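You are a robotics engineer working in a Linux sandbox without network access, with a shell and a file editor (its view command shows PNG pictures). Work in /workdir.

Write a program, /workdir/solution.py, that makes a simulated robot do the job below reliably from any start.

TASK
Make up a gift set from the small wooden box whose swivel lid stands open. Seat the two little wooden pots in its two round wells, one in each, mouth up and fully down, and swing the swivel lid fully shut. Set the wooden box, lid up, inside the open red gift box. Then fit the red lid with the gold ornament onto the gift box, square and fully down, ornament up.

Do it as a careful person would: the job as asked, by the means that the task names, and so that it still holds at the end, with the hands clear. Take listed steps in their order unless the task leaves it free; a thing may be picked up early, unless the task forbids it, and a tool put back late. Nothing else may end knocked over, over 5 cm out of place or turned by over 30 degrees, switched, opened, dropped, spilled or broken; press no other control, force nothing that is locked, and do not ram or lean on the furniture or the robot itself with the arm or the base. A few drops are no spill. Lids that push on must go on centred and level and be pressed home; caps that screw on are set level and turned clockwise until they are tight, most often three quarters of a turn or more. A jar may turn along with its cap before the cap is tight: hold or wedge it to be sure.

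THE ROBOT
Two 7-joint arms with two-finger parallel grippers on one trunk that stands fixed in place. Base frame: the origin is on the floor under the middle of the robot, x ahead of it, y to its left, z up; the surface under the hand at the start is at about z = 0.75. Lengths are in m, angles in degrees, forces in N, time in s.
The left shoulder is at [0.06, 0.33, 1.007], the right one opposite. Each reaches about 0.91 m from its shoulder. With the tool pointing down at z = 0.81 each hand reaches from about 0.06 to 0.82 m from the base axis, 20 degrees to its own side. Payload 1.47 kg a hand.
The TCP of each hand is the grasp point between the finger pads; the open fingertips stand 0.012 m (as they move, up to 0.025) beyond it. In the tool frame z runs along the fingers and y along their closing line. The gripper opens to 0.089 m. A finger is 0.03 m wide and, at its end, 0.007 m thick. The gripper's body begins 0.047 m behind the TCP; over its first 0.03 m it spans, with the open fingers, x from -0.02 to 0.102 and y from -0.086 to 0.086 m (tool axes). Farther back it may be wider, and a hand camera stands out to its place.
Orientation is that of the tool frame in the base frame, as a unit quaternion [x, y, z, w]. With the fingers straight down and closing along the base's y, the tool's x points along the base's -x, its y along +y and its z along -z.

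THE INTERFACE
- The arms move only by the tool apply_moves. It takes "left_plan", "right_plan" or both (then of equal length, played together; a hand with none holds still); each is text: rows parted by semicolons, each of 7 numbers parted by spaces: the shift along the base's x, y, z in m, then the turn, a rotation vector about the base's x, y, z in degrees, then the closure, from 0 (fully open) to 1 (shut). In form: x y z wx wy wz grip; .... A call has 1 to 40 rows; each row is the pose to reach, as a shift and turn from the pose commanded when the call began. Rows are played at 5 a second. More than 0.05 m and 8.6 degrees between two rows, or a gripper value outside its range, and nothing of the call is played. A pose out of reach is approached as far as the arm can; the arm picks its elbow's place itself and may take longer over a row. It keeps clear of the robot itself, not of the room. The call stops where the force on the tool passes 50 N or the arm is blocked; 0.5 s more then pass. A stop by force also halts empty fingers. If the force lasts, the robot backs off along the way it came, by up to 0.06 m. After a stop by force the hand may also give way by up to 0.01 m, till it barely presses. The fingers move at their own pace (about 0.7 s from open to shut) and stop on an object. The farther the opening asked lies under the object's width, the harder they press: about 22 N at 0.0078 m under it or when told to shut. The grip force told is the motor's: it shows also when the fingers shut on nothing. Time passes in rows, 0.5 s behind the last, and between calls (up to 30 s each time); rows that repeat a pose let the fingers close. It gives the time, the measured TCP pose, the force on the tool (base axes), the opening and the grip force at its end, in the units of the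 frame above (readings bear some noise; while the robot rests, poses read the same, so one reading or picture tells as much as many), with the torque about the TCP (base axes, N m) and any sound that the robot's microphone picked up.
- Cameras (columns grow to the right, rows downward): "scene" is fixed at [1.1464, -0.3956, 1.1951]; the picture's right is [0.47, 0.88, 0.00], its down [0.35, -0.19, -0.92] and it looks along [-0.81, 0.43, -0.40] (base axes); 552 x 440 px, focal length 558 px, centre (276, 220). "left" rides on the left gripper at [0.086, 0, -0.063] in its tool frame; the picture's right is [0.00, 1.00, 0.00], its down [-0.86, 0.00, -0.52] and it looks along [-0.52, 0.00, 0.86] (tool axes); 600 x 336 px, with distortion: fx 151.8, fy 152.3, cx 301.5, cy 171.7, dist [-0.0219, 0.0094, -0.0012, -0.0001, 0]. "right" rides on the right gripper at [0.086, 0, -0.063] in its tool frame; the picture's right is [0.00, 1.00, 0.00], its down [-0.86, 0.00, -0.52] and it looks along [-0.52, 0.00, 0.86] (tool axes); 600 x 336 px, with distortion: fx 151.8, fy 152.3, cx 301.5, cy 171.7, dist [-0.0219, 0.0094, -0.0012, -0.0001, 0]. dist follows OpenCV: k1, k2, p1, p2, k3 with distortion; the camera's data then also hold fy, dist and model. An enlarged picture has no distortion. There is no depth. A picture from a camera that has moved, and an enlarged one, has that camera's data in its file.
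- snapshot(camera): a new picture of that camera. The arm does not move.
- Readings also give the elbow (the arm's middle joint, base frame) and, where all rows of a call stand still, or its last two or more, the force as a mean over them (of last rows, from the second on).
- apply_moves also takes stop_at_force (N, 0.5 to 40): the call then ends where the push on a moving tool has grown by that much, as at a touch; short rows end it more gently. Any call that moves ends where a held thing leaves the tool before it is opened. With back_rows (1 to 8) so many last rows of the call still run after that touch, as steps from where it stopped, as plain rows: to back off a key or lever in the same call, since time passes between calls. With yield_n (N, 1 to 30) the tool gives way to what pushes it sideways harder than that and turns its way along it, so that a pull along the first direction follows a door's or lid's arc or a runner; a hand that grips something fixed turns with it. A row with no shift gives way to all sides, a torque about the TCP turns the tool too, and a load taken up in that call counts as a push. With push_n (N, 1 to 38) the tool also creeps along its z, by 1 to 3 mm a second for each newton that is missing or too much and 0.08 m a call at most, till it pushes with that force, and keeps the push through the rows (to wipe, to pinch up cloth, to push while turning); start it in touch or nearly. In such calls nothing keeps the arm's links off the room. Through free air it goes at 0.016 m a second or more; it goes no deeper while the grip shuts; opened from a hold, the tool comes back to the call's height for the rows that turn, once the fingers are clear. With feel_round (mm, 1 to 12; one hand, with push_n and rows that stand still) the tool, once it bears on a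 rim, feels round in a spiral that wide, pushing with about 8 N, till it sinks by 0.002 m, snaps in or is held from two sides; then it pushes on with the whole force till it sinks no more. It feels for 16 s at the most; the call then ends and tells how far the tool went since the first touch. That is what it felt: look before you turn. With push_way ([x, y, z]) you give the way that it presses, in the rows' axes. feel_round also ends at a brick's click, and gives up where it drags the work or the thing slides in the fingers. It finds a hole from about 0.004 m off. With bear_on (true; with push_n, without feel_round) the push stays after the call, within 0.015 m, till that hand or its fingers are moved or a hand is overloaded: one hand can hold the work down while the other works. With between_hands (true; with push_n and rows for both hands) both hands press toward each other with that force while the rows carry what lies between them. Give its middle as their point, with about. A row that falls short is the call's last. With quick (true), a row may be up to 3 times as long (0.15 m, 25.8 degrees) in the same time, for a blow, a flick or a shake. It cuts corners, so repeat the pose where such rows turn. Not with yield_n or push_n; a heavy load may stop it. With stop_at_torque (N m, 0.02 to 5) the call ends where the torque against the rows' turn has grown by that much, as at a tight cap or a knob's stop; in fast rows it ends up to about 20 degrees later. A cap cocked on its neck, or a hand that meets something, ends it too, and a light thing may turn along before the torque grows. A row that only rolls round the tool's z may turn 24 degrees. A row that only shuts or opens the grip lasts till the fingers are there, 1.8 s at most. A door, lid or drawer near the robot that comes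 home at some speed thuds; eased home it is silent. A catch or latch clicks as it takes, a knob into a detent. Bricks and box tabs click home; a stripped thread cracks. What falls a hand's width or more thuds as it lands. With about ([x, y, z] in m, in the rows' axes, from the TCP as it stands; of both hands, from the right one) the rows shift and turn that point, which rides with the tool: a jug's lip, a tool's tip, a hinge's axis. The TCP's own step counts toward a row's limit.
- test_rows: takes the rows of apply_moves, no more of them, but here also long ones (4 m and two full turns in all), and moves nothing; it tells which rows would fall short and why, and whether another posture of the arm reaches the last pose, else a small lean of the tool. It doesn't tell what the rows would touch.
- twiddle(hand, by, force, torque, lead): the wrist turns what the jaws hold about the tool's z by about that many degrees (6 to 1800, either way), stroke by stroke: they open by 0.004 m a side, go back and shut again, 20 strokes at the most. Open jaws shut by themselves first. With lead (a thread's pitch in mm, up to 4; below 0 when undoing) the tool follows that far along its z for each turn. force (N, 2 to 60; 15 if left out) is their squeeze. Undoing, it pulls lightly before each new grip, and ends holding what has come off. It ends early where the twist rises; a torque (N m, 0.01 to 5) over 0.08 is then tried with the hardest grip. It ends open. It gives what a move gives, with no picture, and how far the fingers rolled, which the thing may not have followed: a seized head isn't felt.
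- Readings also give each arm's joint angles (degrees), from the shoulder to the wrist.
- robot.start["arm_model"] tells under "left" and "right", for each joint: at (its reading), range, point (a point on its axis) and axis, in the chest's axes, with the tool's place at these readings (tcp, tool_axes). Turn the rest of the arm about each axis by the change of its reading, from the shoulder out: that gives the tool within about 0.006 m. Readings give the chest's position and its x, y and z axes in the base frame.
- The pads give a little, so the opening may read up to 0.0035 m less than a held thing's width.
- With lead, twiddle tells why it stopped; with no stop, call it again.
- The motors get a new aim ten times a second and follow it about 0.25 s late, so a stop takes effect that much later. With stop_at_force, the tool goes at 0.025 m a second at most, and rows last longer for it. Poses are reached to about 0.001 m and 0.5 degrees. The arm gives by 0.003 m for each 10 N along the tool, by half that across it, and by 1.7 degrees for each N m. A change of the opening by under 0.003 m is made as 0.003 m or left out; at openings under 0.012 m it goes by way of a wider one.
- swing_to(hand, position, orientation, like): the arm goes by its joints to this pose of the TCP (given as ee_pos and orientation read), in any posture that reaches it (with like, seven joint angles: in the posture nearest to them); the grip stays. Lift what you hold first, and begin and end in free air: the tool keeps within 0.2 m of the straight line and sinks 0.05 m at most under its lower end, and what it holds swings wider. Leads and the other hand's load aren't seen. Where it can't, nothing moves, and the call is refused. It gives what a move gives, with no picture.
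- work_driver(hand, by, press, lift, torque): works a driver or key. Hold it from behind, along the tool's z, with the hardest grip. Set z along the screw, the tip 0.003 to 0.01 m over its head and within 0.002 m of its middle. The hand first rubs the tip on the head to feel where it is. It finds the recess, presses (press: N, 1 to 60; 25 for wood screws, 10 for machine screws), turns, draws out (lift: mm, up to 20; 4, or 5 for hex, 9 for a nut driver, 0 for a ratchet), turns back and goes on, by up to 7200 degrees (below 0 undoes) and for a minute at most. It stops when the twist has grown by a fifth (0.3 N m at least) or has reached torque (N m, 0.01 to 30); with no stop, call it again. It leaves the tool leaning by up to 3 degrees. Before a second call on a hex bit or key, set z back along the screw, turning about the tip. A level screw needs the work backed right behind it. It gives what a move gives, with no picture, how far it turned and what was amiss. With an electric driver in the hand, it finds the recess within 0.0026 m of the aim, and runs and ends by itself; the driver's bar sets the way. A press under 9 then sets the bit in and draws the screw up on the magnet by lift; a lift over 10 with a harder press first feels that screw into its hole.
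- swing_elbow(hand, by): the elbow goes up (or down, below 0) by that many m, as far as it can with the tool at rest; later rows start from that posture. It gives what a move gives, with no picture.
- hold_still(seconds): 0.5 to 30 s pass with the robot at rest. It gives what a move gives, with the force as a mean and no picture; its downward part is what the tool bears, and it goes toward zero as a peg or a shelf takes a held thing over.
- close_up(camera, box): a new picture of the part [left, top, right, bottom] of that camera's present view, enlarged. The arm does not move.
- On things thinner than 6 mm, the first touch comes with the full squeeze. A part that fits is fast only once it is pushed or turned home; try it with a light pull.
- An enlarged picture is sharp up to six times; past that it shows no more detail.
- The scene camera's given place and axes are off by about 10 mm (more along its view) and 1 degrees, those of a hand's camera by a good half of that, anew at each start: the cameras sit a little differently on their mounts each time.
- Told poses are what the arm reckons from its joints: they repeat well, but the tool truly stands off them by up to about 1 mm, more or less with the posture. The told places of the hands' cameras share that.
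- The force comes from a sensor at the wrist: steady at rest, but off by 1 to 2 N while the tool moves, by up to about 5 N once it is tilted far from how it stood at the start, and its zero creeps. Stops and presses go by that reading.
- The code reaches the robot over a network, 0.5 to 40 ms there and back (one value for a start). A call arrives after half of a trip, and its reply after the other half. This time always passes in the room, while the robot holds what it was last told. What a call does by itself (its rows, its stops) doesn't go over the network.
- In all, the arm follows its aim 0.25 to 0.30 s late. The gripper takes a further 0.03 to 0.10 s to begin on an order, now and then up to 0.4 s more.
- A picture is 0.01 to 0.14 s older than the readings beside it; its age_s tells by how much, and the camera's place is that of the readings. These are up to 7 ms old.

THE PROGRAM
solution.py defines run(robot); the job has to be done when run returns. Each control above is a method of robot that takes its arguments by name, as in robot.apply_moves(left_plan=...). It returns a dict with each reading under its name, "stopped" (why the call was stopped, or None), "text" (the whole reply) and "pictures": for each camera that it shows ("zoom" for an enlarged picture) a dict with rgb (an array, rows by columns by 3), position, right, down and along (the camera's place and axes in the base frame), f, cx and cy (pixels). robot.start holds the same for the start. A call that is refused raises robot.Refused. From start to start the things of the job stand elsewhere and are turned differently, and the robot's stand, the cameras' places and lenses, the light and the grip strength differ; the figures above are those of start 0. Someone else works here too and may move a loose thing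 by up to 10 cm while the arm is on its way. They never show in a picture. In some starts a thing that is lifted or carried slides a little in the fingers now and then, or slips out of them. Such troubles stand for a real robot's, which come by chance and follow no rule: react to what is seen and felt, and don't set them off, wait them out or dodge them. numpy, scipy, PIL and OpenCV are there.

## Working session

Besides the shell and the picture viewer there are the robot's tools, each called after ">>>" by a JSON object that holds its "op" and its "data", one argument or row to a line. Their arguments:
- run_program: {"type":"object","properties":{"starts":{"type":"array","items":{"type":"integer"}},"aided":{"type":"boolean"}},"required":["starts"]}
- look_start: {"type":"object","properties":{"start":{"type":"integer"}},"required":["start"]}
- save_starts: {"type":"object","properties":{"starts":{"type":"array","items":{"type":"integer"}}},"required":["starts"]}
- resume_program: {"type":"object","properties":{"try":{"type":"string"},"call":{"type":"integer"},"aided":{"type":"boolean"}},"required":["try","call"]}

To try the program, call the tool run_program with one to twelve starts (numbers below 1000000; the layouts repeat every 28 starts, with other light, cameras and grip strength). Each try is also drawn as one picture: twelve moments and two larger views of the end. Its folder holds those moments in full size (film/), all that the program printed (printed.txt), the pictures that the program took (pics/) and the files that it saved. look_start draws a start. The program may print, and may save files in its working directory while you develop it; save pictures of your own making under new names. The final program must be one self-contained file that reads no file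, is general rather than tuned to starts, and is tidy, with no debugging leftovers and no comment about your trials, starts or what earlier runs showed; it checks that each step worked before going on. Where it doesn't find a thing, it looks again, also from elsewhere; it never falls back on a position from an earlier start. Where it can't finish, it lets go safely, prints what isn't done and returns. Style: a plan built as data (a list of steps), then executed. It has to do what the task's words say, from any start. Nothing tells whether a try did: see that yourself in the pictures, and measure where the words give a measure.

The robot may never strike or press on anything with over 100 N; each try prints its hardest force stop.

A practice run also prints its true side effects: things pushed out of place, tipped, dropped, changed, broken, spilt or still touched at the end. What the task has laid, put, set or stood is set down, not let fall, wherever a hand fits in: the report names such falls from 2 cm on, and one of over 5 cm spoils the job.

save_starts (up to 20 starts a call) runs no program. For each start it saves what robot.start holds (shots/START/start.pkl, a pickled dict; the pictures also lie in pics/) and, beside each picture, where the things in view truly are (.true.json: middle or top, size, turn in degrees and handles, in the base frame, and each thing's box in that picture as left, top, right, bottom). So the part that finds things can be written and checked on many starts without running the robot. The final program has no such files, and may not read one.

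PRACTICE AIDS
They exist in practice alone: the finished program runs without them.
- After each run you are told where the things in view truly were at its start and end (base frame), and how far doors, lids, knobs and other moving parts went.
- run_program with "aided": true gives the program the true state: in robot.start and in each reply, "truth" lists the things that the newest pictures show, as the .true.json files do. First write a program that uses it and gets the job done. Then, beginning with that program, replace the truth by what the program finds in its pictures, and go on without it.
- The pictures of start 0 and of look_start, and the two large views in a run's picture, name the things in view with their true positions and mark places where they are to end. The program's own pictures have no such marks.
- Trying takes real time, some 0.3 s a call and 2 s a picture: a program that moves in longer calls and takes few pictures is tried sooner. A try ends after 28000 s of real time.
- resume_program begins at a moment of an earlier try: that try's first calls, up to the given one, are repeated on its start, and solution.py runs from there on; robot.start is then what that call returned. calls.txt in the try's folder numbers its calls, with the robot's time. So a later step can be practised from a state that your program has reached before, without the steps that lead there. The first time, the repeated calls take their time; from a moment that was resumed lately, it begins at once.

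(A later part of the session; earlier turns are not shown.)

```bash
cd /workdir; cat dev/p5_bench.py
```

```text
# ----------------------------------------------------------------- the bench
# Heights of the TCP at which the hand, or the hand with the red lid, clears the things,
# and at which it may swing by its joints.
CRUISE, COVER_CRUISE, HIGH = TABLE + 0.095, TABLE + 0.122, TABLE + 0.17


def above(place, height):
    return np.array([place[0], place[1], height])


class Bench:
    """The two arms and what has been seen of the table."""

    def __init__(self, robot):
        self.robot = robot
        self.left, self.right = Arm(robot, "left"), Arm(robot, "right")
        self.front, self.back = WORK_AREA[:, 0]
        self.gift = self.cover = self.case = None
        self.pots, self.seated = [], set()

    def take_arm(self, name):
        """The arm of that name, with the other one out of its way."""
        arm, other = (self.left, self.right)[::SIDE[name]]
        other.park()
        return arm

    def gift_walls(self):
        gift = Gift.blocks(self.gift)[0]
        walls = []
        for axis, side in product((0, 1), (1, -1)):
            inset = np.eye(3)[axis] * (gift.half[axis] - GIFT_WALL / 2)
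            walls.append(Block(gift.world(side * inset), gift.axes, gift.half - inset))
        return walls

    def obstacles(self, *without):
        """The cuboids of the stock and of each thing whose pose is not among those given."""
        blocks = [Block(np.array([self.back + 0.3, 0, TABLE]), np.eye(3),
                        np.array([0.3, 2.0, STOCK_HEIGHT]))]
        things = [(Gift, self.gift), (Cover, self.cover), (Case, self.case)]
        for shape, pose in things + [(Pot, pot) for pot in self.pots]:
            if pose is not None and not any(pose is other for other in without):
                blocks += self.gift_walls() if shape is Gift else shape.blocks(pose)
        return blocks

    def screens(self, arm, *without):
        return [block.grown(0.002) for block in self.obstacles(*without)[1:] + arm.held()]

    def in_gift(self, place):
        return Gift.blocks(self.gift)[0].gap(above(place, TABLE + GIFT[2] / 2)) < 0

    def travel(self, arm, position, yaw, opening=None):
        """Goes over the things to a pose, within the wrist's range and clear of the stock."""
        arm.rise(min(position[2], COVER_CRUISE))
        arm.opening = arm.opening if opening is None else opening
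        start, start_yaw = arm.aim, arm.yaw
        roll = arm.wrist(position, yaw) - (arm.joints[6] + 180)
        expected = arm.bearing(position) - arm.bearing(start) + arm.side * roll
        spin = expected + wrap(yaw - start_yaw - expected)
        lean = turn_vector(arm.aim_axes @ downward(start_yaw).T)
        body = np.vstack([hand_skin(arm.opening), *(
            block.skin(0.05) for block in (arm.load.blocks if arm.load else []))])

        def pose(t):
            return (start + t * (position - start),
                    turn((1 - t) * lean) @ downward(start_yaw + t * spin))

        def extent(place, axes):
            points = place + body @ axes.T
            return (points[:, 0] - np.maximum(points[:, 2] - TABLE - STOCK_HEIGHT, 0)).max()

        limit = max(self.back - 0.012, extent(*pose(0)), extent(*pose(1)))
        count = int(max(np.linalg.norm(position - start) / 0.03, abs(spin) / 7.5,
                        np.linalg.norm(lean) / 2)) + 1
        poses = [pose(t) for t in np.arange(1, count + 1) / count]
        arm.follow([(place - (max(extent(place, axes) - limit, 0), 0, 0), axes)
                    for place, axes in poses])

    def lookouts(self, arm):
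        """Places and wrist angles to look at the table from, in rounds."""
        rows = {"right": (0.06, -0.18, -0.42), "left": (0.06, 0.32)}[arm.name]
        near = max(self.front, 0.37)
        for x, z, yaw, shift in ((0.11, 0.97, 0, 0), (0.22, 0.93, 100, 0.07), (0.06, 0.92, 60, -0.07)):
            places = [np.array([near + x, y + shift, z]) for y in rows]
            yield [(place, np.clip(wrap(arm.wrist(place, arm.side * yaw)), 20, 180))
                   for place in places]

    def overviews(self, arm):
        """Yields a growing list of wide pictures, each time with some from new places."""
        views = []
        for lookouts in self.lookouts(arm):
            arm.rise(HIGH)
            for place, wrist in lookouts:
                arm.swing(place, wrist)
                views.append(arm.snapshot())
            yield views

    def look(self, arm, shape, pose, view=None):
        """Measures a box or the red lid anew, seeking it nearby if it has been moved."""
        screens = self.screens(arm, pose)
        view = view or arm.close_up(shape.blocks(pose), 0.015)
        if shape is Case:
            found = (fit_case(view, pose, 0.007, screens)
                     or search_case(arm.snapshot(), around(pose, 0.22), screens, pose[2]))
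        else:
            found = (fit_red(view, shape, pose, 0.010, screens)
                     or search_red(arm.snapshot(), shape, around(pose, 0.25), screens))
        if not found:
            raise Trouble(f"the {NAMES[shape]} is not where it was")
        return found.pose

    def look_at_pot(self, arm, pot):
        """Measures a loose pot anew, seeking it nearby if it has been moved."""
        screens = self.screens(arm, pot)
        self.pots = [other for other in self.pots if other is not pot]
        view = arm.close_up(Pot.blocks(pot), 0.02)
        found = fit_pot(view, pot, 0.007, screens)
        if found and mouth_up(view, found.pose, 0.002, screens) is None:
            raise Trouble("a pot does not stand mouth up")
        finds = [found] if found else search_pots(arm.snapshot(), around(pot, 0.14), screens,
                                                  pot[2] - POT_HEIGHT / 2)
        if not finds:
            raise Trouble("a pot is not where it was")
        self.pots.insert(0, finds[0].pose)
        return self.pots[0]


NAMES = {Pot: "pot", Case: "wooden box", Gift: "gift box", Cover: "red lid"}


def best_of(views, search):
    """The pose of the best find in several pictures; one seen from nearby counts more."""
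    finds = [(view, search(view)) for view in views]
    rated = [(merit(found) / np.linalg.norm(found.pose[:3] - view.eye), found.pose)
             for view, found in finds if found]
    return max(rated, key=lambda pair: pair[0], default=(0, None))[1]


# ------------------------------------------------------------------ planning
# A way to do something: the TCP's places, its yaw, and the least clearance from other things.
Way = namedtuple("Way", "places yaw room")
POT_OPENING, CASE_OPENING, KNOB_OPENING = 0.046, 0.062, 0.042
LEAST_ROOM, AMPLE_ROOM = 0.003, 0.012


def best_way(arm, options, opening, obstacles, near_wrist=None):
    """Among (places, yaw, cost) options, the roomy one that turns the wrist least, or None."""
    near_wrist = arm.joints[6] + 180 if near_wrist is None else near_wrist
    ranked = sorted(((cost + abs(arm.wrist(places[0], yaw) - near_wrist) / 360, i)
                     for i, (places, yaw, cost) in enumerate(options)
                     if all(arm.reaches(above(place, CRUISE), yaw) for place in places)))
    best, lowest = None, np.inf
    for cost, i in ranked:
        if cost >= lowest:
            break
        places, yaw, _ = options[i]
        points = np.vstack([hand_points(place, yaw, opening) for place in places[::2] + places[-1:]])
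        room = clearance(points, obstacles)
        cost += 2 * max(1 - room / AMPLE_ROOM, 0)
        if room > LEAST_ROOM and cost < lowest:
            best, lowest = Way(places, yaw, room), cost
    return best


def way_to_pot(arm, pot, obstacles, near_wrist=None):
    """A grip low on a pot that can then be lifted straight up."""
    if clearance(pot + UP * 0.022 + POT_RADIUS * circle(16), obstacles) < LEAST_ROOM:
        return None
    place = pot + UP * (0.0035 - POT_HEIGHT / 2 + fingertip(2 * POT_RADIUS))
    return best_way(arm, [([place], yaw, 0) for yaw in range(0, 360, 10)],
                    POT_OPENING, obstacles, near_wrist)


def way_to_well(arm, case, index, obstacles):
    """The fingers just over the box's top on either side of a well."""
    place = Case.well(case, index) + UP * (0.001 + fingertip(2 * POT_RADIUS))
    options = [([place], case[3] + twist, abs(wrap(twist, 180)) / 300) for twist in range(0, 360, 10)]
    return best_way(arm, options, 0.040, obstacles + Case.blocks(case)[1:])


def way_to_case(arm, case, obstacles, near_wrist=None):
    """A grip across the wooden box, near its middle."""
    height = case[2] + 0.009 + fingertip(CASE[1])
    options = [([above(case[:2] + along * heading(case[3]), height)], case[3] + half, 30 * abs(along))
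               for along, half in product((0, -0.01, 0.01, 0.02), (0, 180))]
    lid = Case.blocks(case)[1:] if case[4] > 5 else []
    return best_way(arm, options, CASE_OPENING, obstacles + lid, near_wrist)


def way_to_shut(arm, case, obstacles):
    """The arc on which the shut fingers push the swivel lid home by its long edge."""
    angles = np.linspace(case[4], 0, int(abs(case[4]) / 6) + 2)
    swept = [Case.blocks(np.array([*case[:4], angle]))[1] for angle in angles]
    if clearance(skin(swept), obstacles) < LEAST_ROOM:
        return None
    stations = [(case[4], 0.007), *((angle, 0) for angle in angles), (0, -0.003)]
    height, options = case[2] + CASE[2] - 0.003 + fingertip(0), []
    for lever, yaw in product((0.078, 0.066, 0.054), range(0, 360, 15)):
        places = []
        for angle, gap in stations:
            finger = np.abs(heading(case[3] + angle - yaw)) @ (0.007, 0.015)
            arm_of_lever = (lever, SWIVEL[1] / 2 - PIN[1] + finger + gap, 0)
            places.append(above(Case.pin(case), height) + about_z(case[3] + angle) @ arm_of_lever)
        options.append((places, yaw, 30 * (0.078 - lever) + abs(wrap(yaw - case[3], 180)) / 400))
    return best_way(arm, options, 0.0, obstacles)


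def is_workable(bench, arm, case, room):
    """Whether all that is left to do with the wooden box can be done where it stands."""
    others, fixed = bench.obstacles(bench.case), bench.obstacles(bench.case, *bench.pots)

    def ways():
        for pot in bench.pots:
            yield way_to_pot(arm, pot, fixed[:1] + Case.blocks(case))
        for index in {0, 1} - bench.seated:
            yield way_to_well(arm, case, index, others)
        yield way_to_case(arm, np.array([*case[:4], 0]), fixed)
        yield way_to_shut(arm, case, fixed)

    return all(way and way.room > room for way in ways())


def free_places(bench, shape, pose, twists=(0,)):
    """Yields poses on the table with room all round for a thing, the nearest first."""
    obstacles = bench.obstacles(pose) + Gift.blocks(bench.gift)
    ticks = np.arange(-0.30, 0.301, 0.02)
    shifts = sorted(product(ticks, ticks, twists), key=lambda s: np.hypot(*s[:2]) + abs(s[2]) / 1500)
    for dx, dy, twist in shifts:
        spot = pose + np.array([dx, dy, 0, twist, 0, 0])[:len(pose)]
        blocks = shape.blocks(spot)
        on_table = (skin(blocks[:1], 1.0)[:, 0].min() > bench.front + 0.01
                    and -0.55 < spot[1] < max(pose[1], 0.3) + 0.001)
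        if on_table and clearance(skin(blocks), obstacles) > AMPLE_ROOM:
            yield spot
```

```bash
cd /workdir; cat dev/p6_task.py dev/p9_debug.py
```

```text
# ------------------------------------------------------------------ handling
def approach(bench, arm, plan, look, opening, height=CRUISE):
    """Hovers over the start of a way, looking and planning anew until its thing stays put."""
    way = plan()
    for _ in range(4):
        if not way:
            raise Trouble("the hand has no room there")
        bench.travel(arm, above(way.places[0], height), way.yaw, opening)
        look()
        way = plan()
        if way and distance(way.places[0], arm.aim) < 0.012 and abs(wrap(way.yaw - arm.yaw)) < 16:
            return way
    raise Trouble("the thing does not stay put")


def descend(arm, way):
    if distance(way.places[0], arm.aim) > 0.002 or abs(wrap(way.yaw - arm.yaw)) > 2:
        arm.move(above(way.places[0], arm.aim[2]), downward(way.yaw))
    if arm.feel(way.places[0], downward(way.yaw)) and arm.position[2] > way.places[0][2] + 0.002:
        raise Trouble("the fingers met something on their way down")


def stand_load(arm, position, axes):
    """Lowers what is held from above a pose until it stands, and lets go."""
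    arm.move(above(position, arm.aim[2]), axes)
    if not arm.feel(position + UP * 0.008):
        arm.feel(position - UP * 0.006, step=0.0015, force=3)
    if arm.position[2] > position[2] + 0.014:
        raise Trouble(f"the {arm.load.name} met something on its way down")
    arm.release()
    arm.rise(CRUISE)


def pick_pot(bench, arm, near_wrist):
    def plan():
        return way_to_pot(arm, bench.pots[0], bench.obstacles(bench.pots[0]), near_wrist)

    if not plan():
        bench.pots.reverse()
    way = approach(bench, arm, plan, lambda: bench.look_at_pot(arm, bench.pots[0]), POT_OPENING)
    descend(arm, way)
    arm.grip(NAMES[Pot], 2 * POT_RADIUS, Pot.blocks(bench.pots[0]))
    bench.pots.pop(0)
    arm.rise(CRUISE)


def look_at_case(bench, arm):
    bench.case = bench.look(arm, Case, bench.case)


def pick_case(bench, arm, near_wrist=None):
    way = approach(bench, arm,
                   lambda: way_to_case(arm, bench.case, bench.obstacles(bench.case), near_wrist),
                   lambda: look_at_case(bench, arm), CASE_OPENING)
    descend(arm, way)
    arm.grip(NAMES[Case], CASE[1], Case.blocks(bench.case))
    arm.rise(CRUISE)


def sight_pot_and_well(bench, arm):
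    """Measures, in one picture, the wooden box and how the pot sits in the fingers."""
    view = arm.close_up(Case.blocks(bench.case)[:1] + arm.held(), 0.008)
    expected = arm.held()[0].centre
    guesses = [expected + arm.axes @ (x, 0, z) for x, z in product((0, -0.006, 0.006), (0, 0.005))]
    pot = max((fit([view], Pot, guess, [0, 1, 2]) for guess in guesses), key=merit)
    if pot.share < 0.5:
        raise Trouble("the pot is not to be made out between the fingers")
    arm.hold(NAMES[Pot], 2 * POT_RADIUS, Pot.blocks(pot.pose))
    bench.case = bench.look(arm, Case, bench.case, view)


def put_aside(bench, arm):
    """Stands whatever the hand holds on a free place of the table."""
    held = arm.held()[0]
    level = [*held.centre[:2], TABLE, yaw_of(held.axes)]
    if arm.load.name == NAMES[Pot]:
        shape, pose = Pot, above(held.centre, TABLE + POT_HEIGHT / 2)
    elif arm.load.name == NAMES[Case]:
        shape, pose = Case, np.array([*level, bench.case[4]])
        bench.case = pose
    else:
        shape, pose = Cover, np.array([*level, 0, 0]) + np.eye(6)[2] * COVER[2]
        bench.cover = pose
    height = COVER_CRUISE if shape is Cover else CRUISE
    for spot in free_places(bench, shape, pose):
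        block = shape.blocks(spot)[0]._replace(axes=about_z(level[3]))
        position, axes = arm.pose_for(block)
        if arm.reaches(above(position, height), yaw_of(axes)):
            bench.travel(arm, above(position, height), yaw_of(axes))
            return stand_load(arm, position, axes)
    raise Trouble(f"there is no free place for the {arm.load.name}")


# --------------------------------------------------------------------- steps
def calibrate(bench, arm):
    """Finds how the camera sits on the hand from views of the gift box from several sides."""
    if bench.gift is None:
        for views in bench.overviews(arm):
            bench.gift = best_of(views, lambda view: search_red(view, Gift, WORK_AREA))
            if bench.gift is not None:
                break
        else:
            raise Trouble("the gift box is nowhere to be seen")
        bench.front, bench.back = table_limits(views)
    arm.rise(HIGH)
    arm.set_opening(OPENING)
    views = []
    for dx, dy, height, wrist in ((-0.03, 0.07, 0.19, 200), (-0.07, 0.0, 0.17, 145),
                                  (0.0, 0.05, 0.20, 85), (0.02, -0.04, 0.18, 60),
                                  (-0.03, 0.0, 0.15, 25)):
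        arm.swing(above(bench.gift[:2] + (dx, dy * arm.side), TABLE + height), wrist)
        views.append(arm.close_up(Gift.blocks(bench.gift), 0.03))
    found = fit(views, Gift, bench.gift, [0, 1, 3], 0.024, calibrate=True)
    if found.share < 0.8:
        bench.gift = None
        raise Trouble("the views of the gift box do not agree")
    bench.gift, arm.mount, arm.calibrated = found.pose, found.mount, True


def find_wooden_things(bench, arm):
    """Looks over the table for the boxes and the pots that are still loose."""
    for views in bench.overviews(arm):
        bench.front, bench.back = table_limits(views)
        bench.case, bench.pots = None, []
        bench.gift, bench.cover = (best_of(views, lambda view: search_red(view, shape, WORK_AREA))
                                   for shape in (Gift, Cover))
        if bench.gift is None:
            continue
        area = np.array([[bench.front - 0.09, -0.70], [bench.back + 0.03, 0.35]])
        bench.case = best_of(views, lambda view: search_case(view, area, bench.screens(arm)))
        if bench.case is None:
            continue
        finds = [(merit(found) / np.linalg.norm(found.pose - view.eye), found.pose)
                 for view in views for found in search_pots(view, area, bench.screens(arm))]
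        for _, pot in sorted(finds, key=lambda pair: -pair[0]):
            if (len(bench.pots) + len(bench.seated) < 2 and bench.front < pot[0] < bench.back
                    and all(distance(pot, other) > 1.5 * POT_RADIUS for other in bench.pots)):
                bench.pots.append(pot)
        if len(bench.pots) + len(bench.seated) < 2:
            inspect_wells(bench, arm)
        if len(bench.pots) + len(bench.seated) >= 2:
            return
    raise Trouble("the gift box, the wooden box or a pot is nowhere to be seen")


def inspect_wells(bench, arm):
    def plan():
        options = [([above(bench.case, CRUISE)], yaw, 0) for yaw in range(0, 360, 15)]
        return best_way(arm, options, CASE_OPENING, bench.obstacles())

    approach(bench, arm, plan, lambda: look_at_case(bench, arm), CASE_OPENING)
    note_seated(bench, arm)


def note_seated(bench, arm):
    view = arm.close_up(Case.blocks(bench.case)[:1], 0.012)
    bench.case = bench.look(arm, Case, bench.case, view)
    bench.seated = {index for index in (0, 1) if is_seated(view, bench.case, index)}


def make_room(bench, arm):
    """Stands the wooden box elsewhere if it or its lid is too close to something."""
    if is_workable(bench, arm, bench.case, LEAST_ROOM):
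        return
    pick_case(bench, arm, near_wrist=180)
    for spot in free_places(bench, Case, bench.case, (0, -30, 30, -60, 60)):
        position, axes = arm.pose_for(Case.blocks(spot)[0])
        option = ([position], yaw_of(axes), 0)
        if (best_way(arm, [option], CASE_OPENING, bench.obstacles(bench.case))
                and is_workable(bench, arm, spot, 0.006)):
            bench.travel(arm, above(position, CRUISE), yaw_of(axes))
            stand_load(arm, position, axes)
            bench.case = spot
            return look_at_case(bench, arm)
    raise Trouble("there is no free place for the wooden box")


def seat_pot(bench, arm, index):
    if index in bench.seated:
        return
    if not bench.pots:
        raise Trouble("no loose pot is known")
    make_room(bench, arm)

    def plan():
        return way_to_well(arm, bench.case, index, bench.obstacles(bench.case))

    way = plan()
    pick_pot(bench, arm, arm.wrist(way.places[0], way.yaw) if way else None)
    way = approach(bench, arm, plan, lambda: sight_pot_and_well(bench, arm), None)
    axes = downward(way.yaw)

    def over_well(gap):
        return above(Case.well(bench.case, index) - axes @ arm.load.blocks[0].centre,
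                     way.places[0][2] + gap)

    for _ in range(3):
        if arm.feel(over_well(0.012), axes):
            raise Trouble("the pot met something above its well")
        sight_pot_and_well(bench, arm)
        if distance(over_well(0), arm.aim) > 0.012:
            raise Trouble("the wooden box has been moved")
        if distance(over_well(0), arm.aim) < 0.002:
            break
    arm.feel(over_well(0), axes, step=0.002, force=3)
    if arm.position[2] > over_well(0.003)[2]:
        raise Trouble("the pot does not enter its well")
    arm.release(0.007)
    arm.rise(CRUISE)
    note_seated(bench, arm)
    if index not in bench.seated:
        raise Trouble("the pot does not stand mouth up in its well")


def shut_case(bench, arm):
    for _ in range(4):
        if abs(bench.case[4]) < 1.5:
            return
        make_room(bench, arm)
        way = approach(bench, arm, lambda: way_to_shut(arm, bench.case, bench.obstacles(bench.case)),
                       lambda: look_at_case(bench, arm), 0.0)
        descend(arm, way)
        arm.play([(place, downward(way.yaw)) for place in way.places[1:]], stop_at_force=6)
        arm.move(arm.aim + 0.005 * about_z(bench.case[3])[:, 1])
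        arm.rise(CRUISE)
        bench.case = np.array([*bench.case[:4], 0])
        approach(bench, arm, lambda: way_over(bench, arm, bench.case),
                 lambda: look_at_case(bench, arm), OPENING)
    raise Trouble("the swivel lid does not stay shut")


def way_over(bench, arm, pose):
    """A hover over a box, lined up with it if that can be."""
    options = [([above(pose, CRUISE)], pose[3] + twist, abs(wrap(twist, 180)) / 100)
               for twist in range(0, 360, 15)]
    return best_way(arm, options, OPENING, bench.obstacles())


def way_into_gift(bench, arm):
    """Where the held wooden box goes: square in the gift box, as near its middle as can be."""
    gift, walls, options = Gift.blocks(bench.gift)[0], bench.gift_walls(), []
    ticks = np.arange(-0.024, 0.025, 0.004)
    for dx, dy, twist in product(ticks, ticks, (0, 90, 180, 270)):
        centre = above(gift.world((dx, dy, 0)), TABLE + GIFT_FLOOR + CASE[2] / 2)
        body = Block(centre, about_z(bench.gift[3] + twist), CASE / 2)
        position, axes = arm.pose_for(body)
        if clearance(body.skin(1.0), walls) > 0.006:
            options.append(([position], yaw_of(axes), 20 * np.hypot(dx, dy)))
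    return best_way(arm, options, CASE[1] + 0.010, bench.obstacles(bench.case))


def pack_case(bench, arm):
    pick_case(bench, arm, near_wrist=140)

    def look():
        bench.gift = bench.look(arm, Gift, bench.gift)

    way = approach(bench, arm, lambda: way_into_gift(bench, arm), look, None)
    axes = downward(way.yaw)
    body = arm.load.blocks[0]
    centre, yaw = way.places[0] + axes @ body.centre, yaw_of(axes @ body.axes)
    stand_load(arm, way.places[0], axes)
    bench.case = np.array([*centre[:2], TABLE + GIFT_FLOOR, yaw, 0])
    arm.set_opening(OPENING)
    look_at_case(bench, arm)
    if not bench.in_gift(bench.case) or abs(bench.case[4]) > 3:
        raise Trouble("the wooden box does not stand shut in the gift box")


def find_red_things(bench, arm):
    for views in bench.overviews(arm):
        bench.gift, bench.cover = (best_of(views, lambda view: search_red(view, shape, WORK_AREA))
                                   for shape in (Gift, Cover))
        if bench.gift is not None and bench.cover is not None:
            return
    raise Trouble("the gift box or its lid is nowhere to be seen")


def pose_of(block):
    """The pose of a cuboid as the Gift and Cover shapes take it."""
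    yaw = yaw_of(block.axes)
    return np.array([*block.world(UP * block.half), yaw,
                     *turn_vector(block.axes @ about_z(-yaw))[:2]])


def cover_on_gift(bench, arm):
    """The held lid's cuboid when it is home, turned the nearer way round."""
    yaw = yaw_of(arm.held()[0].axes)
    top = above(bench.gift, TABLE + GIFT[2] + COVER_SHEET)
    return Cover.blocks(np.array([*top, yaw + wrap(bench.gift[3] - yaw, 180), 0, 0]))[0]


def fit_cover(bench, arm):
    final_yaw = 90 * arm.side + wrap(bench.gift[3] - 90 * arm.side, 90)

    def plan():
        place = above(bench.cover, bench.cover[2] + 0.002 + fingertip(KNOB_WIDTH))
        yaw = bench.cover[3] + final_yaw - bench.gift[3]
        options = [([place], yaw + twist, abs(wrap(twist, 180)) / 30)
                   for twist in range(0, 360, 15) if abs(wrap(twist, 180)) <= 30]
        return best_way(arm, options, KNOB_OPENING, bench.obstacles(bench.cover),
                        arm.wrist(bench.gift, final_yaw))

    def look():
        bench.cover = bench.look(arm, Cover, bench.cover)

    way = approach(bench, arm, plan, look, KNOB_OPENING, COVER_CRUISE)
    descend(arm, way)
    arm.grip(NAMES[Cover], KNOB_WIDTH, Cover.blocks(bench.cover))
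    final_yaw += wrap(way.yaw + bench.gift[3] - bench.cover[3] - final_yaw, 180)
    bench.cover = None
    for attempt in range(4):
        bench.travel(arm, above(bench.gift[:2] + 0.034 * heading(final_yaw), COVER_CRUISE + 0.01), final_yaw)
        view = arm.close_up(arm.held() + Gift.blocks(bench.gift), 0.01)
        cover = fit([view], Cover, pose_of(arm.held()[0]), range(6), 0.012)
        if cover.share < 0.6:
            raise Trouble("the red lid is not to be made out in the hand")
        arm.hold(NAMES[Cover], KNOB_WIDTH, Cover.blocks(cover.pose))
        bench.gift = bench.look(arm, Gift, bench.gift, view)
        home = cover_on_gift(bench, arm)
        if lower_cover(arm, home, hook=attempt > 0):
            break
        arm.rise(COVER_CRUISE)
    else:
        raise Trouble("the red lid does not go over the rim")
    arm.feel(arm.aim - UP * 0.008, step=0.001, force=8)
    arm.release(0.016)
    arm.rise(COVER_CRUISE)
    view = arm.close_up([home], 0.015)
    cover = fit([view], Cover, pose_of(home), range(6), 0.010)
    bench.cover = cover.pose
    if cover.share < 0.6 or cover.pose[2] > pose_of(home)[2] + 0.0025 or np.hypot(*cover.pose[4:]) > 1.5:
        raise Trouble("the red lid is not fully down")


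def lower_cover(arm, home, hook):
    """Lowers the lid over the rim, if asked by hooking one corner first; tells if it is down."""
    depth = COVER[2] - COVER_SHEET
    corner = home.axes @ (*np.sign(home.local(SHOULDER[arm.name])[:2]), 0)

    def pose(lift, shift=0.0, tilt=0.0):
        axes = turn(tilt * np.cross(UP, unit(corner))) @ home.axes
        mouth = home.centre + UP * (lift - COVER[2] / 2) + shift * corner
        return arm.pose_for(Block(mouth + axes[:, 2] * COVER[2] / 2, axes, home.half))

    if hook:
        arm.move(*pose(depth + 0.012, 0.003, 3))
        stations = [(depth + 0.0015, 0.003, 3), (depth + 0.0015, -0.003, 3),
                    (depth + 0.0015, -0.002, 3), (depth - 0.004, -0.002), (0.006, -0.002),
                    (-0.004, -0.002)]
    else:
        arm.move(*pose(depth + 0.012))
        stations = [(depth - 0.004,), (0.006,), (-0.004,)]
    for station in stations:
        if arm.feel(*pose(*station), step=0.003 if station[0] == 0.006 else 0.0012, force=3):
            break
    return arm.position[2] < pose(0.004)[0][2]


# ------------------------------------------------------------------ the plan
# resurvey is the step that looks at the table again before the action is repeated.
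Step = namedtuple("Step", "title hand action arguments resurvey", defaults=((), None))
ATTEMPTS = 5
PLAN = [
    Step("calibrate the right camera", "right", calibrate),
    Step("find the wooden box and the pots", "right", find_wooden_things),
    Step("seat a pot in the well by the pin", "right", seat_pot, (0,), find_wooden_things),
    Step("seat a pot in the other well", "right", seat_pot, (1,), find_wooden_things),
    Step("swing the swivel lid shut", "right", shut_case, (), find_wooden_things),
    Step("set the wooden box in the gift box", "right", pack_case, (), find_wooden_things),
    Step("calibrate the left camera", "left", calibrate),
    Step("find the red lid", "left", find_red_things),
    Step("fit the red lid on the gift box", "left", fit_cover, (), find_red_things),
]


def carry_out(bench, step):
    """Does a step, after any trouble with a fresh look at the table; tells if it worked."""
    for attempt in range(ATTEMPTS):
        try:
            arm = bench.take_arm(step.hand)
            if arm.load:
                put_aside(bench, arm)
            if attempt and step.resurvey:
                step.resurvey(bench, arm)
            step.action(bench, arm, *step.arguments)
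            return True
        except (Trouble, bench.robot.Refused) as trouble:
            print(f"{step.title}: {trouble}")
    return False


def withdraw(bench):
    for arm in (bench.left, bench.right):
        try:
            if arm.load:
                put_aside(bench, arm)
            arm.park()
        except (Trouble, bench.robot.Refused) as trouble:
            print(f"withdraw the {arm.name} hand: {trouble}")


def run(robot):
    bench = Bench(robot)
    remaining = list(PLAN)
    while remaining and carry_out(bench, remaining[0]):
        remaining.pop(0)
    withdraw(bench)
    print("Not done: " + "; ".join(step.title for step in remaining) if remaining
          else "The gift set is made up.")


# ---- practice wrapper
import pickle, traceback, time as _time
_run = run
class _Spy:
    def __init__(s, r):
        s._r=r; s.start=r.start; s.Refused=r.Refused; s.log=[]; s.f=open('trace.txt','w'); s.n=0; s.tr={}
    def __getattr__(s, name):
        def call(**kw):
            st=[f.name for f in traceback.extract_stack()[:-1]]; st=[n for n in st[st.index('run')+2:] if n not in('carry_out','<lambda>','play','follow')]
            rep=getattr(s._r,name)(**kw); s.n+=1
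            h=kw.get('hand') or kw.get('camera') or ('left' if 'left_plan' in kw else 'right')
            if rep.get('pictures'):
                a=getattr(_B[0],h); b=_B[0]
                s.log.append(dict(n=s.n,st=st,hand=h,pic=list(rep['pictures'].values())[0],truth=rep.get('truth'),pos=a.position,axes=a.axes,width=a.width,mount=a.mount,cal=a.calibrated,held=[tuple(x) for x in a.held()],gift=b.gift,cover=b.cover,case=b.case,pots=list(b.pots),front=b.front,back=b.back))
                print(s.n,name,'>'.join(st),file=s.f)
                for t in rep.get('truth') or []:
                    if t['name'] in('wooden pot','swivel lid','filled wooden box','red gift box lid','red gift box') and 'centre' in t and t['centre'][0]<0.8:
                        k=(t['name'],tuple(t['centre']),t.get('yaw'),t.get('tilt'),t.get('now'))
                        if k not in s.tr: s.tr[k]=1; print('      T',*k,'rel',np.round((t['centre']-a.position)@a.axes*1e3,1) if a.load else '',file=s.f)
            else:
                snd=[l[:90] for l in rep['text'].split('\n') if not l.startswith(('left_','right_','chest','clock','left joints','right joints'))]
                print(s.n,rep['clock'],'>'.join(st),rep[h+'_ee_pos'],'yaw %.1f'%yaw_of(Rotation.from_quat(rep[h+'_orientation']).as_matrix()),'w',rep[h+'_width'],'j3/7',rep[h+'_joint angles'][2],rep[h+'_joint angles'][6],*snd,file=s.f)
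            s.f.flush(); return rep
        return call
_B=[]
def run(robot):
    global fit
    spy=_Spy(robot); init=Bench.__init__; f0=fit
    def i2(self,r): _B.append(self); init(self,r)
    Bench.__init__=i2
    def f2(views,shape,pose,*a,**k):
        o=f0(views,shape,pose,*a,**k)
        if not any(f.name.startswith('search') for f in traceback.extract_stack()):
            print('      fit',shape.__name__,np.round(o.pose[:3],4),np.round(o.pose[3:],1),'%.2f'%o.share,o.count,'d',np.round((o.pose-pose)[:3]*1e3,1),np.round(o.mount,4) if k.get('calibrate') else '',file=spy.f)
        return o
    fit=f2
    try: _run(spy)
    finally:
        spy.f.close(); pickle.dump(spy.log,open('log.pkl','wb')); print('cpu %.0f'%_time.process_time())
```

```bash
cd /workdir; ls runs | tail -5; ls runs/011_start0; cut -c1-220 runs/011_start0/trace.txt | head -50
```

```text
010_start4
010_start6
010_start9
011_start0
011_start1
calls.txt
film
film.png
log.pkl
pics
printed.txt
solution.py
trace.txt
1 2.8 take_arm>park>swing [0.3305, 0.5199, 1.0197] yaw 95.1 w 0.0888 j3/7 -1.7 -119.1
2 5.7 calibrate>overviews>swing [0.4802, 0.0586, 0.9705] yaw 0.1 w 0.0888 j3/7 6.8 -135.8
3 snapshot calibrate>overviews>snapshot
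      T wooden pot (0.471, -0.08, 0.758) 67.0 0 None rel 
      T wooden pot (0.593, -0.143, 0.758) 8.0 0 None rel 
      T swivel lid (0.523, -0.306, 0.78) None None 120.0 rel 
      T filled wooden box (0.566, -0.233, 0.763) 66.0 0 None rel 
      T red gift box lid (0.651, 0.239, 0.777) 45.0 0 None rel 
      T red gift box (0.62, -0.02, 0.77) 90.0 0 None rel 
4 7.9 calibrate>overviews>swing [0.4802, -0.1787, 0.97] yaw -0.5 w 0.0888 j3/7 -9.9 -158.9
5 snapshot calibrate>overviews>snapshot
6 9.2 calibrate>overviews>swing [0.4798, -0.4201, 0.9699] yaw -32.0 w 0.0888 j3/7 -24.6 -157.1
7 snapshot calibrate>overviews>snapshot
8 12.9 calibrate>set_opening [0.4801, -0.4198, 0.97] yaw -31.8 w 0.0888 j3/7 -24.6 -157.2
9 17.1 calibrate>swing [0.5966, -0.0845, 0.9404] yaw -175.6 w 0.0888 j3/7 -1.0 19.9
10 close_up calibrate>close_up
11 19.0 calibrate>swing [0.5561, -0.0152, 0.9201] yaw -112.4 w 0.0888 j3/7 0.0 -35.1
12 close_up calibrate>close_up
13 20.9 calibrate>swing [0.6263, -0.065, 0.9499] yaw -60.0 w 0.0888 j3/7 1.7 -94.4
14 close_up calibrate>close_up
15 22.2 calibrate>swing [0.6315, 0.0168, 0.9294] yaw -28.9 w 0.0888 j3/7 1.4 -119.4
16 close_up calibrate>close_up
17 23.6 calibrate>swing [0.5962, -0.0146, 0.8998] yaw 5.6 w 0.0888 j3/7 18.4 -148.6
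18 close_up calibrate>close_up
      fit Gift [ 0.6178 -0.0182  0.79  ] [1.5 0.  0. ] 0.43 259 d [-8.5 -3.4  0. ] [-0.0302 -0.0071  0.0079 -0.4477  6.5041  2.4464]
19 24.7 calibrate>overviews>rise>move [0.5965, -0.0148, 0.9207] yaw 5.4 w 0.0888 j3/7 18.6 -148.7
20 25.7 calibrate>overviews>swing [0.5325, 0.0599, 0.9705] yaw -0.1 w 0.0888 j3/7 10.6 -137.2
21 snapshot calibrate>overviews>snapshot
22 27.1 calibrate>overviews>swing [0.5319, -0.1803, 0.9699] yaw -2.3 w 0.0888 j3/7 5.4 -159.9
23 snapshot calibrate>overviews>snapshot
24 28.7 calibrate>overviews>swing [0.532, -0.4212, 0.9703] yaw -30.7 w 0.0888 j3/7 -8.3 -160.5
25 snapshot calibrate>overviews>snapshot
26 33.4 calibrate>overviews>swing [0.5845, 0.0845, 0.9294] yaw -100.1 w 0.0888 j3/7 -1.4 -41.9
27 snapshot calibrate>overviews>snapshot
28 34.5 calibrate>overviews>swing [0.6416, -0.1106, 0.9297] yaw -100.1 w 0.0888 j3/7 -0.2 -59.3
29 snapshot calibrate>overviews>snapshot
30 35.9 calibrate>overviews>swing [0.6421, -0.3507, 0.9297] yaw -100.1 w 0.0888 j3/7 0.5 -81.8
31 snapshot calibrate>overviews>snapshot
32 40.5 calibrate>set_opening [0.6423, -0.3502, 0.9294] yaw -100.0 w 0.0888 j3/7 0.5 -81.8
33 43.3 calibrate>swing [0.5875, -0.0943, 0.94] yaw -175.9 w 0.0888 j3/7 -2.0 19.7
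34 close_up calibrate>close_up
35 45.1 calibrate>swing [0.5473, -0.0243, 0.9203] yaw -112.8 w 0.0888 j3/7 0.9 -34.8
36 close_up calibrate>close_up
37 47.1 calibrate>swing [0.6177, -0.074, 0.9501] yaw -60.4 w 0.0888 j3/7 1.6 -94.4
38 close_up calibrate>close_up
39 48.3 calibrate>swing [0.6334, 0.0136, 0.9298] yaw -29.0 w 0.0888 j3/7 2.0 -119.5
40 close_up calibrate>close_up
41 49.7 calibrate>swing [0.5871, -0.0243, 0.8999] yaw 5.2 w 0.0888 j3/7 8.9 -152.2
42 close_up calibrate>close_up
      fit Gift [ 0.6181 -0.0179  0.79  ] [1.3 0.  0. ] 0.39 236 d [0.8 6.4 0. ] [-0.0216 -0.0069  0.0091 -0.163   4.5956  1.4608]
```

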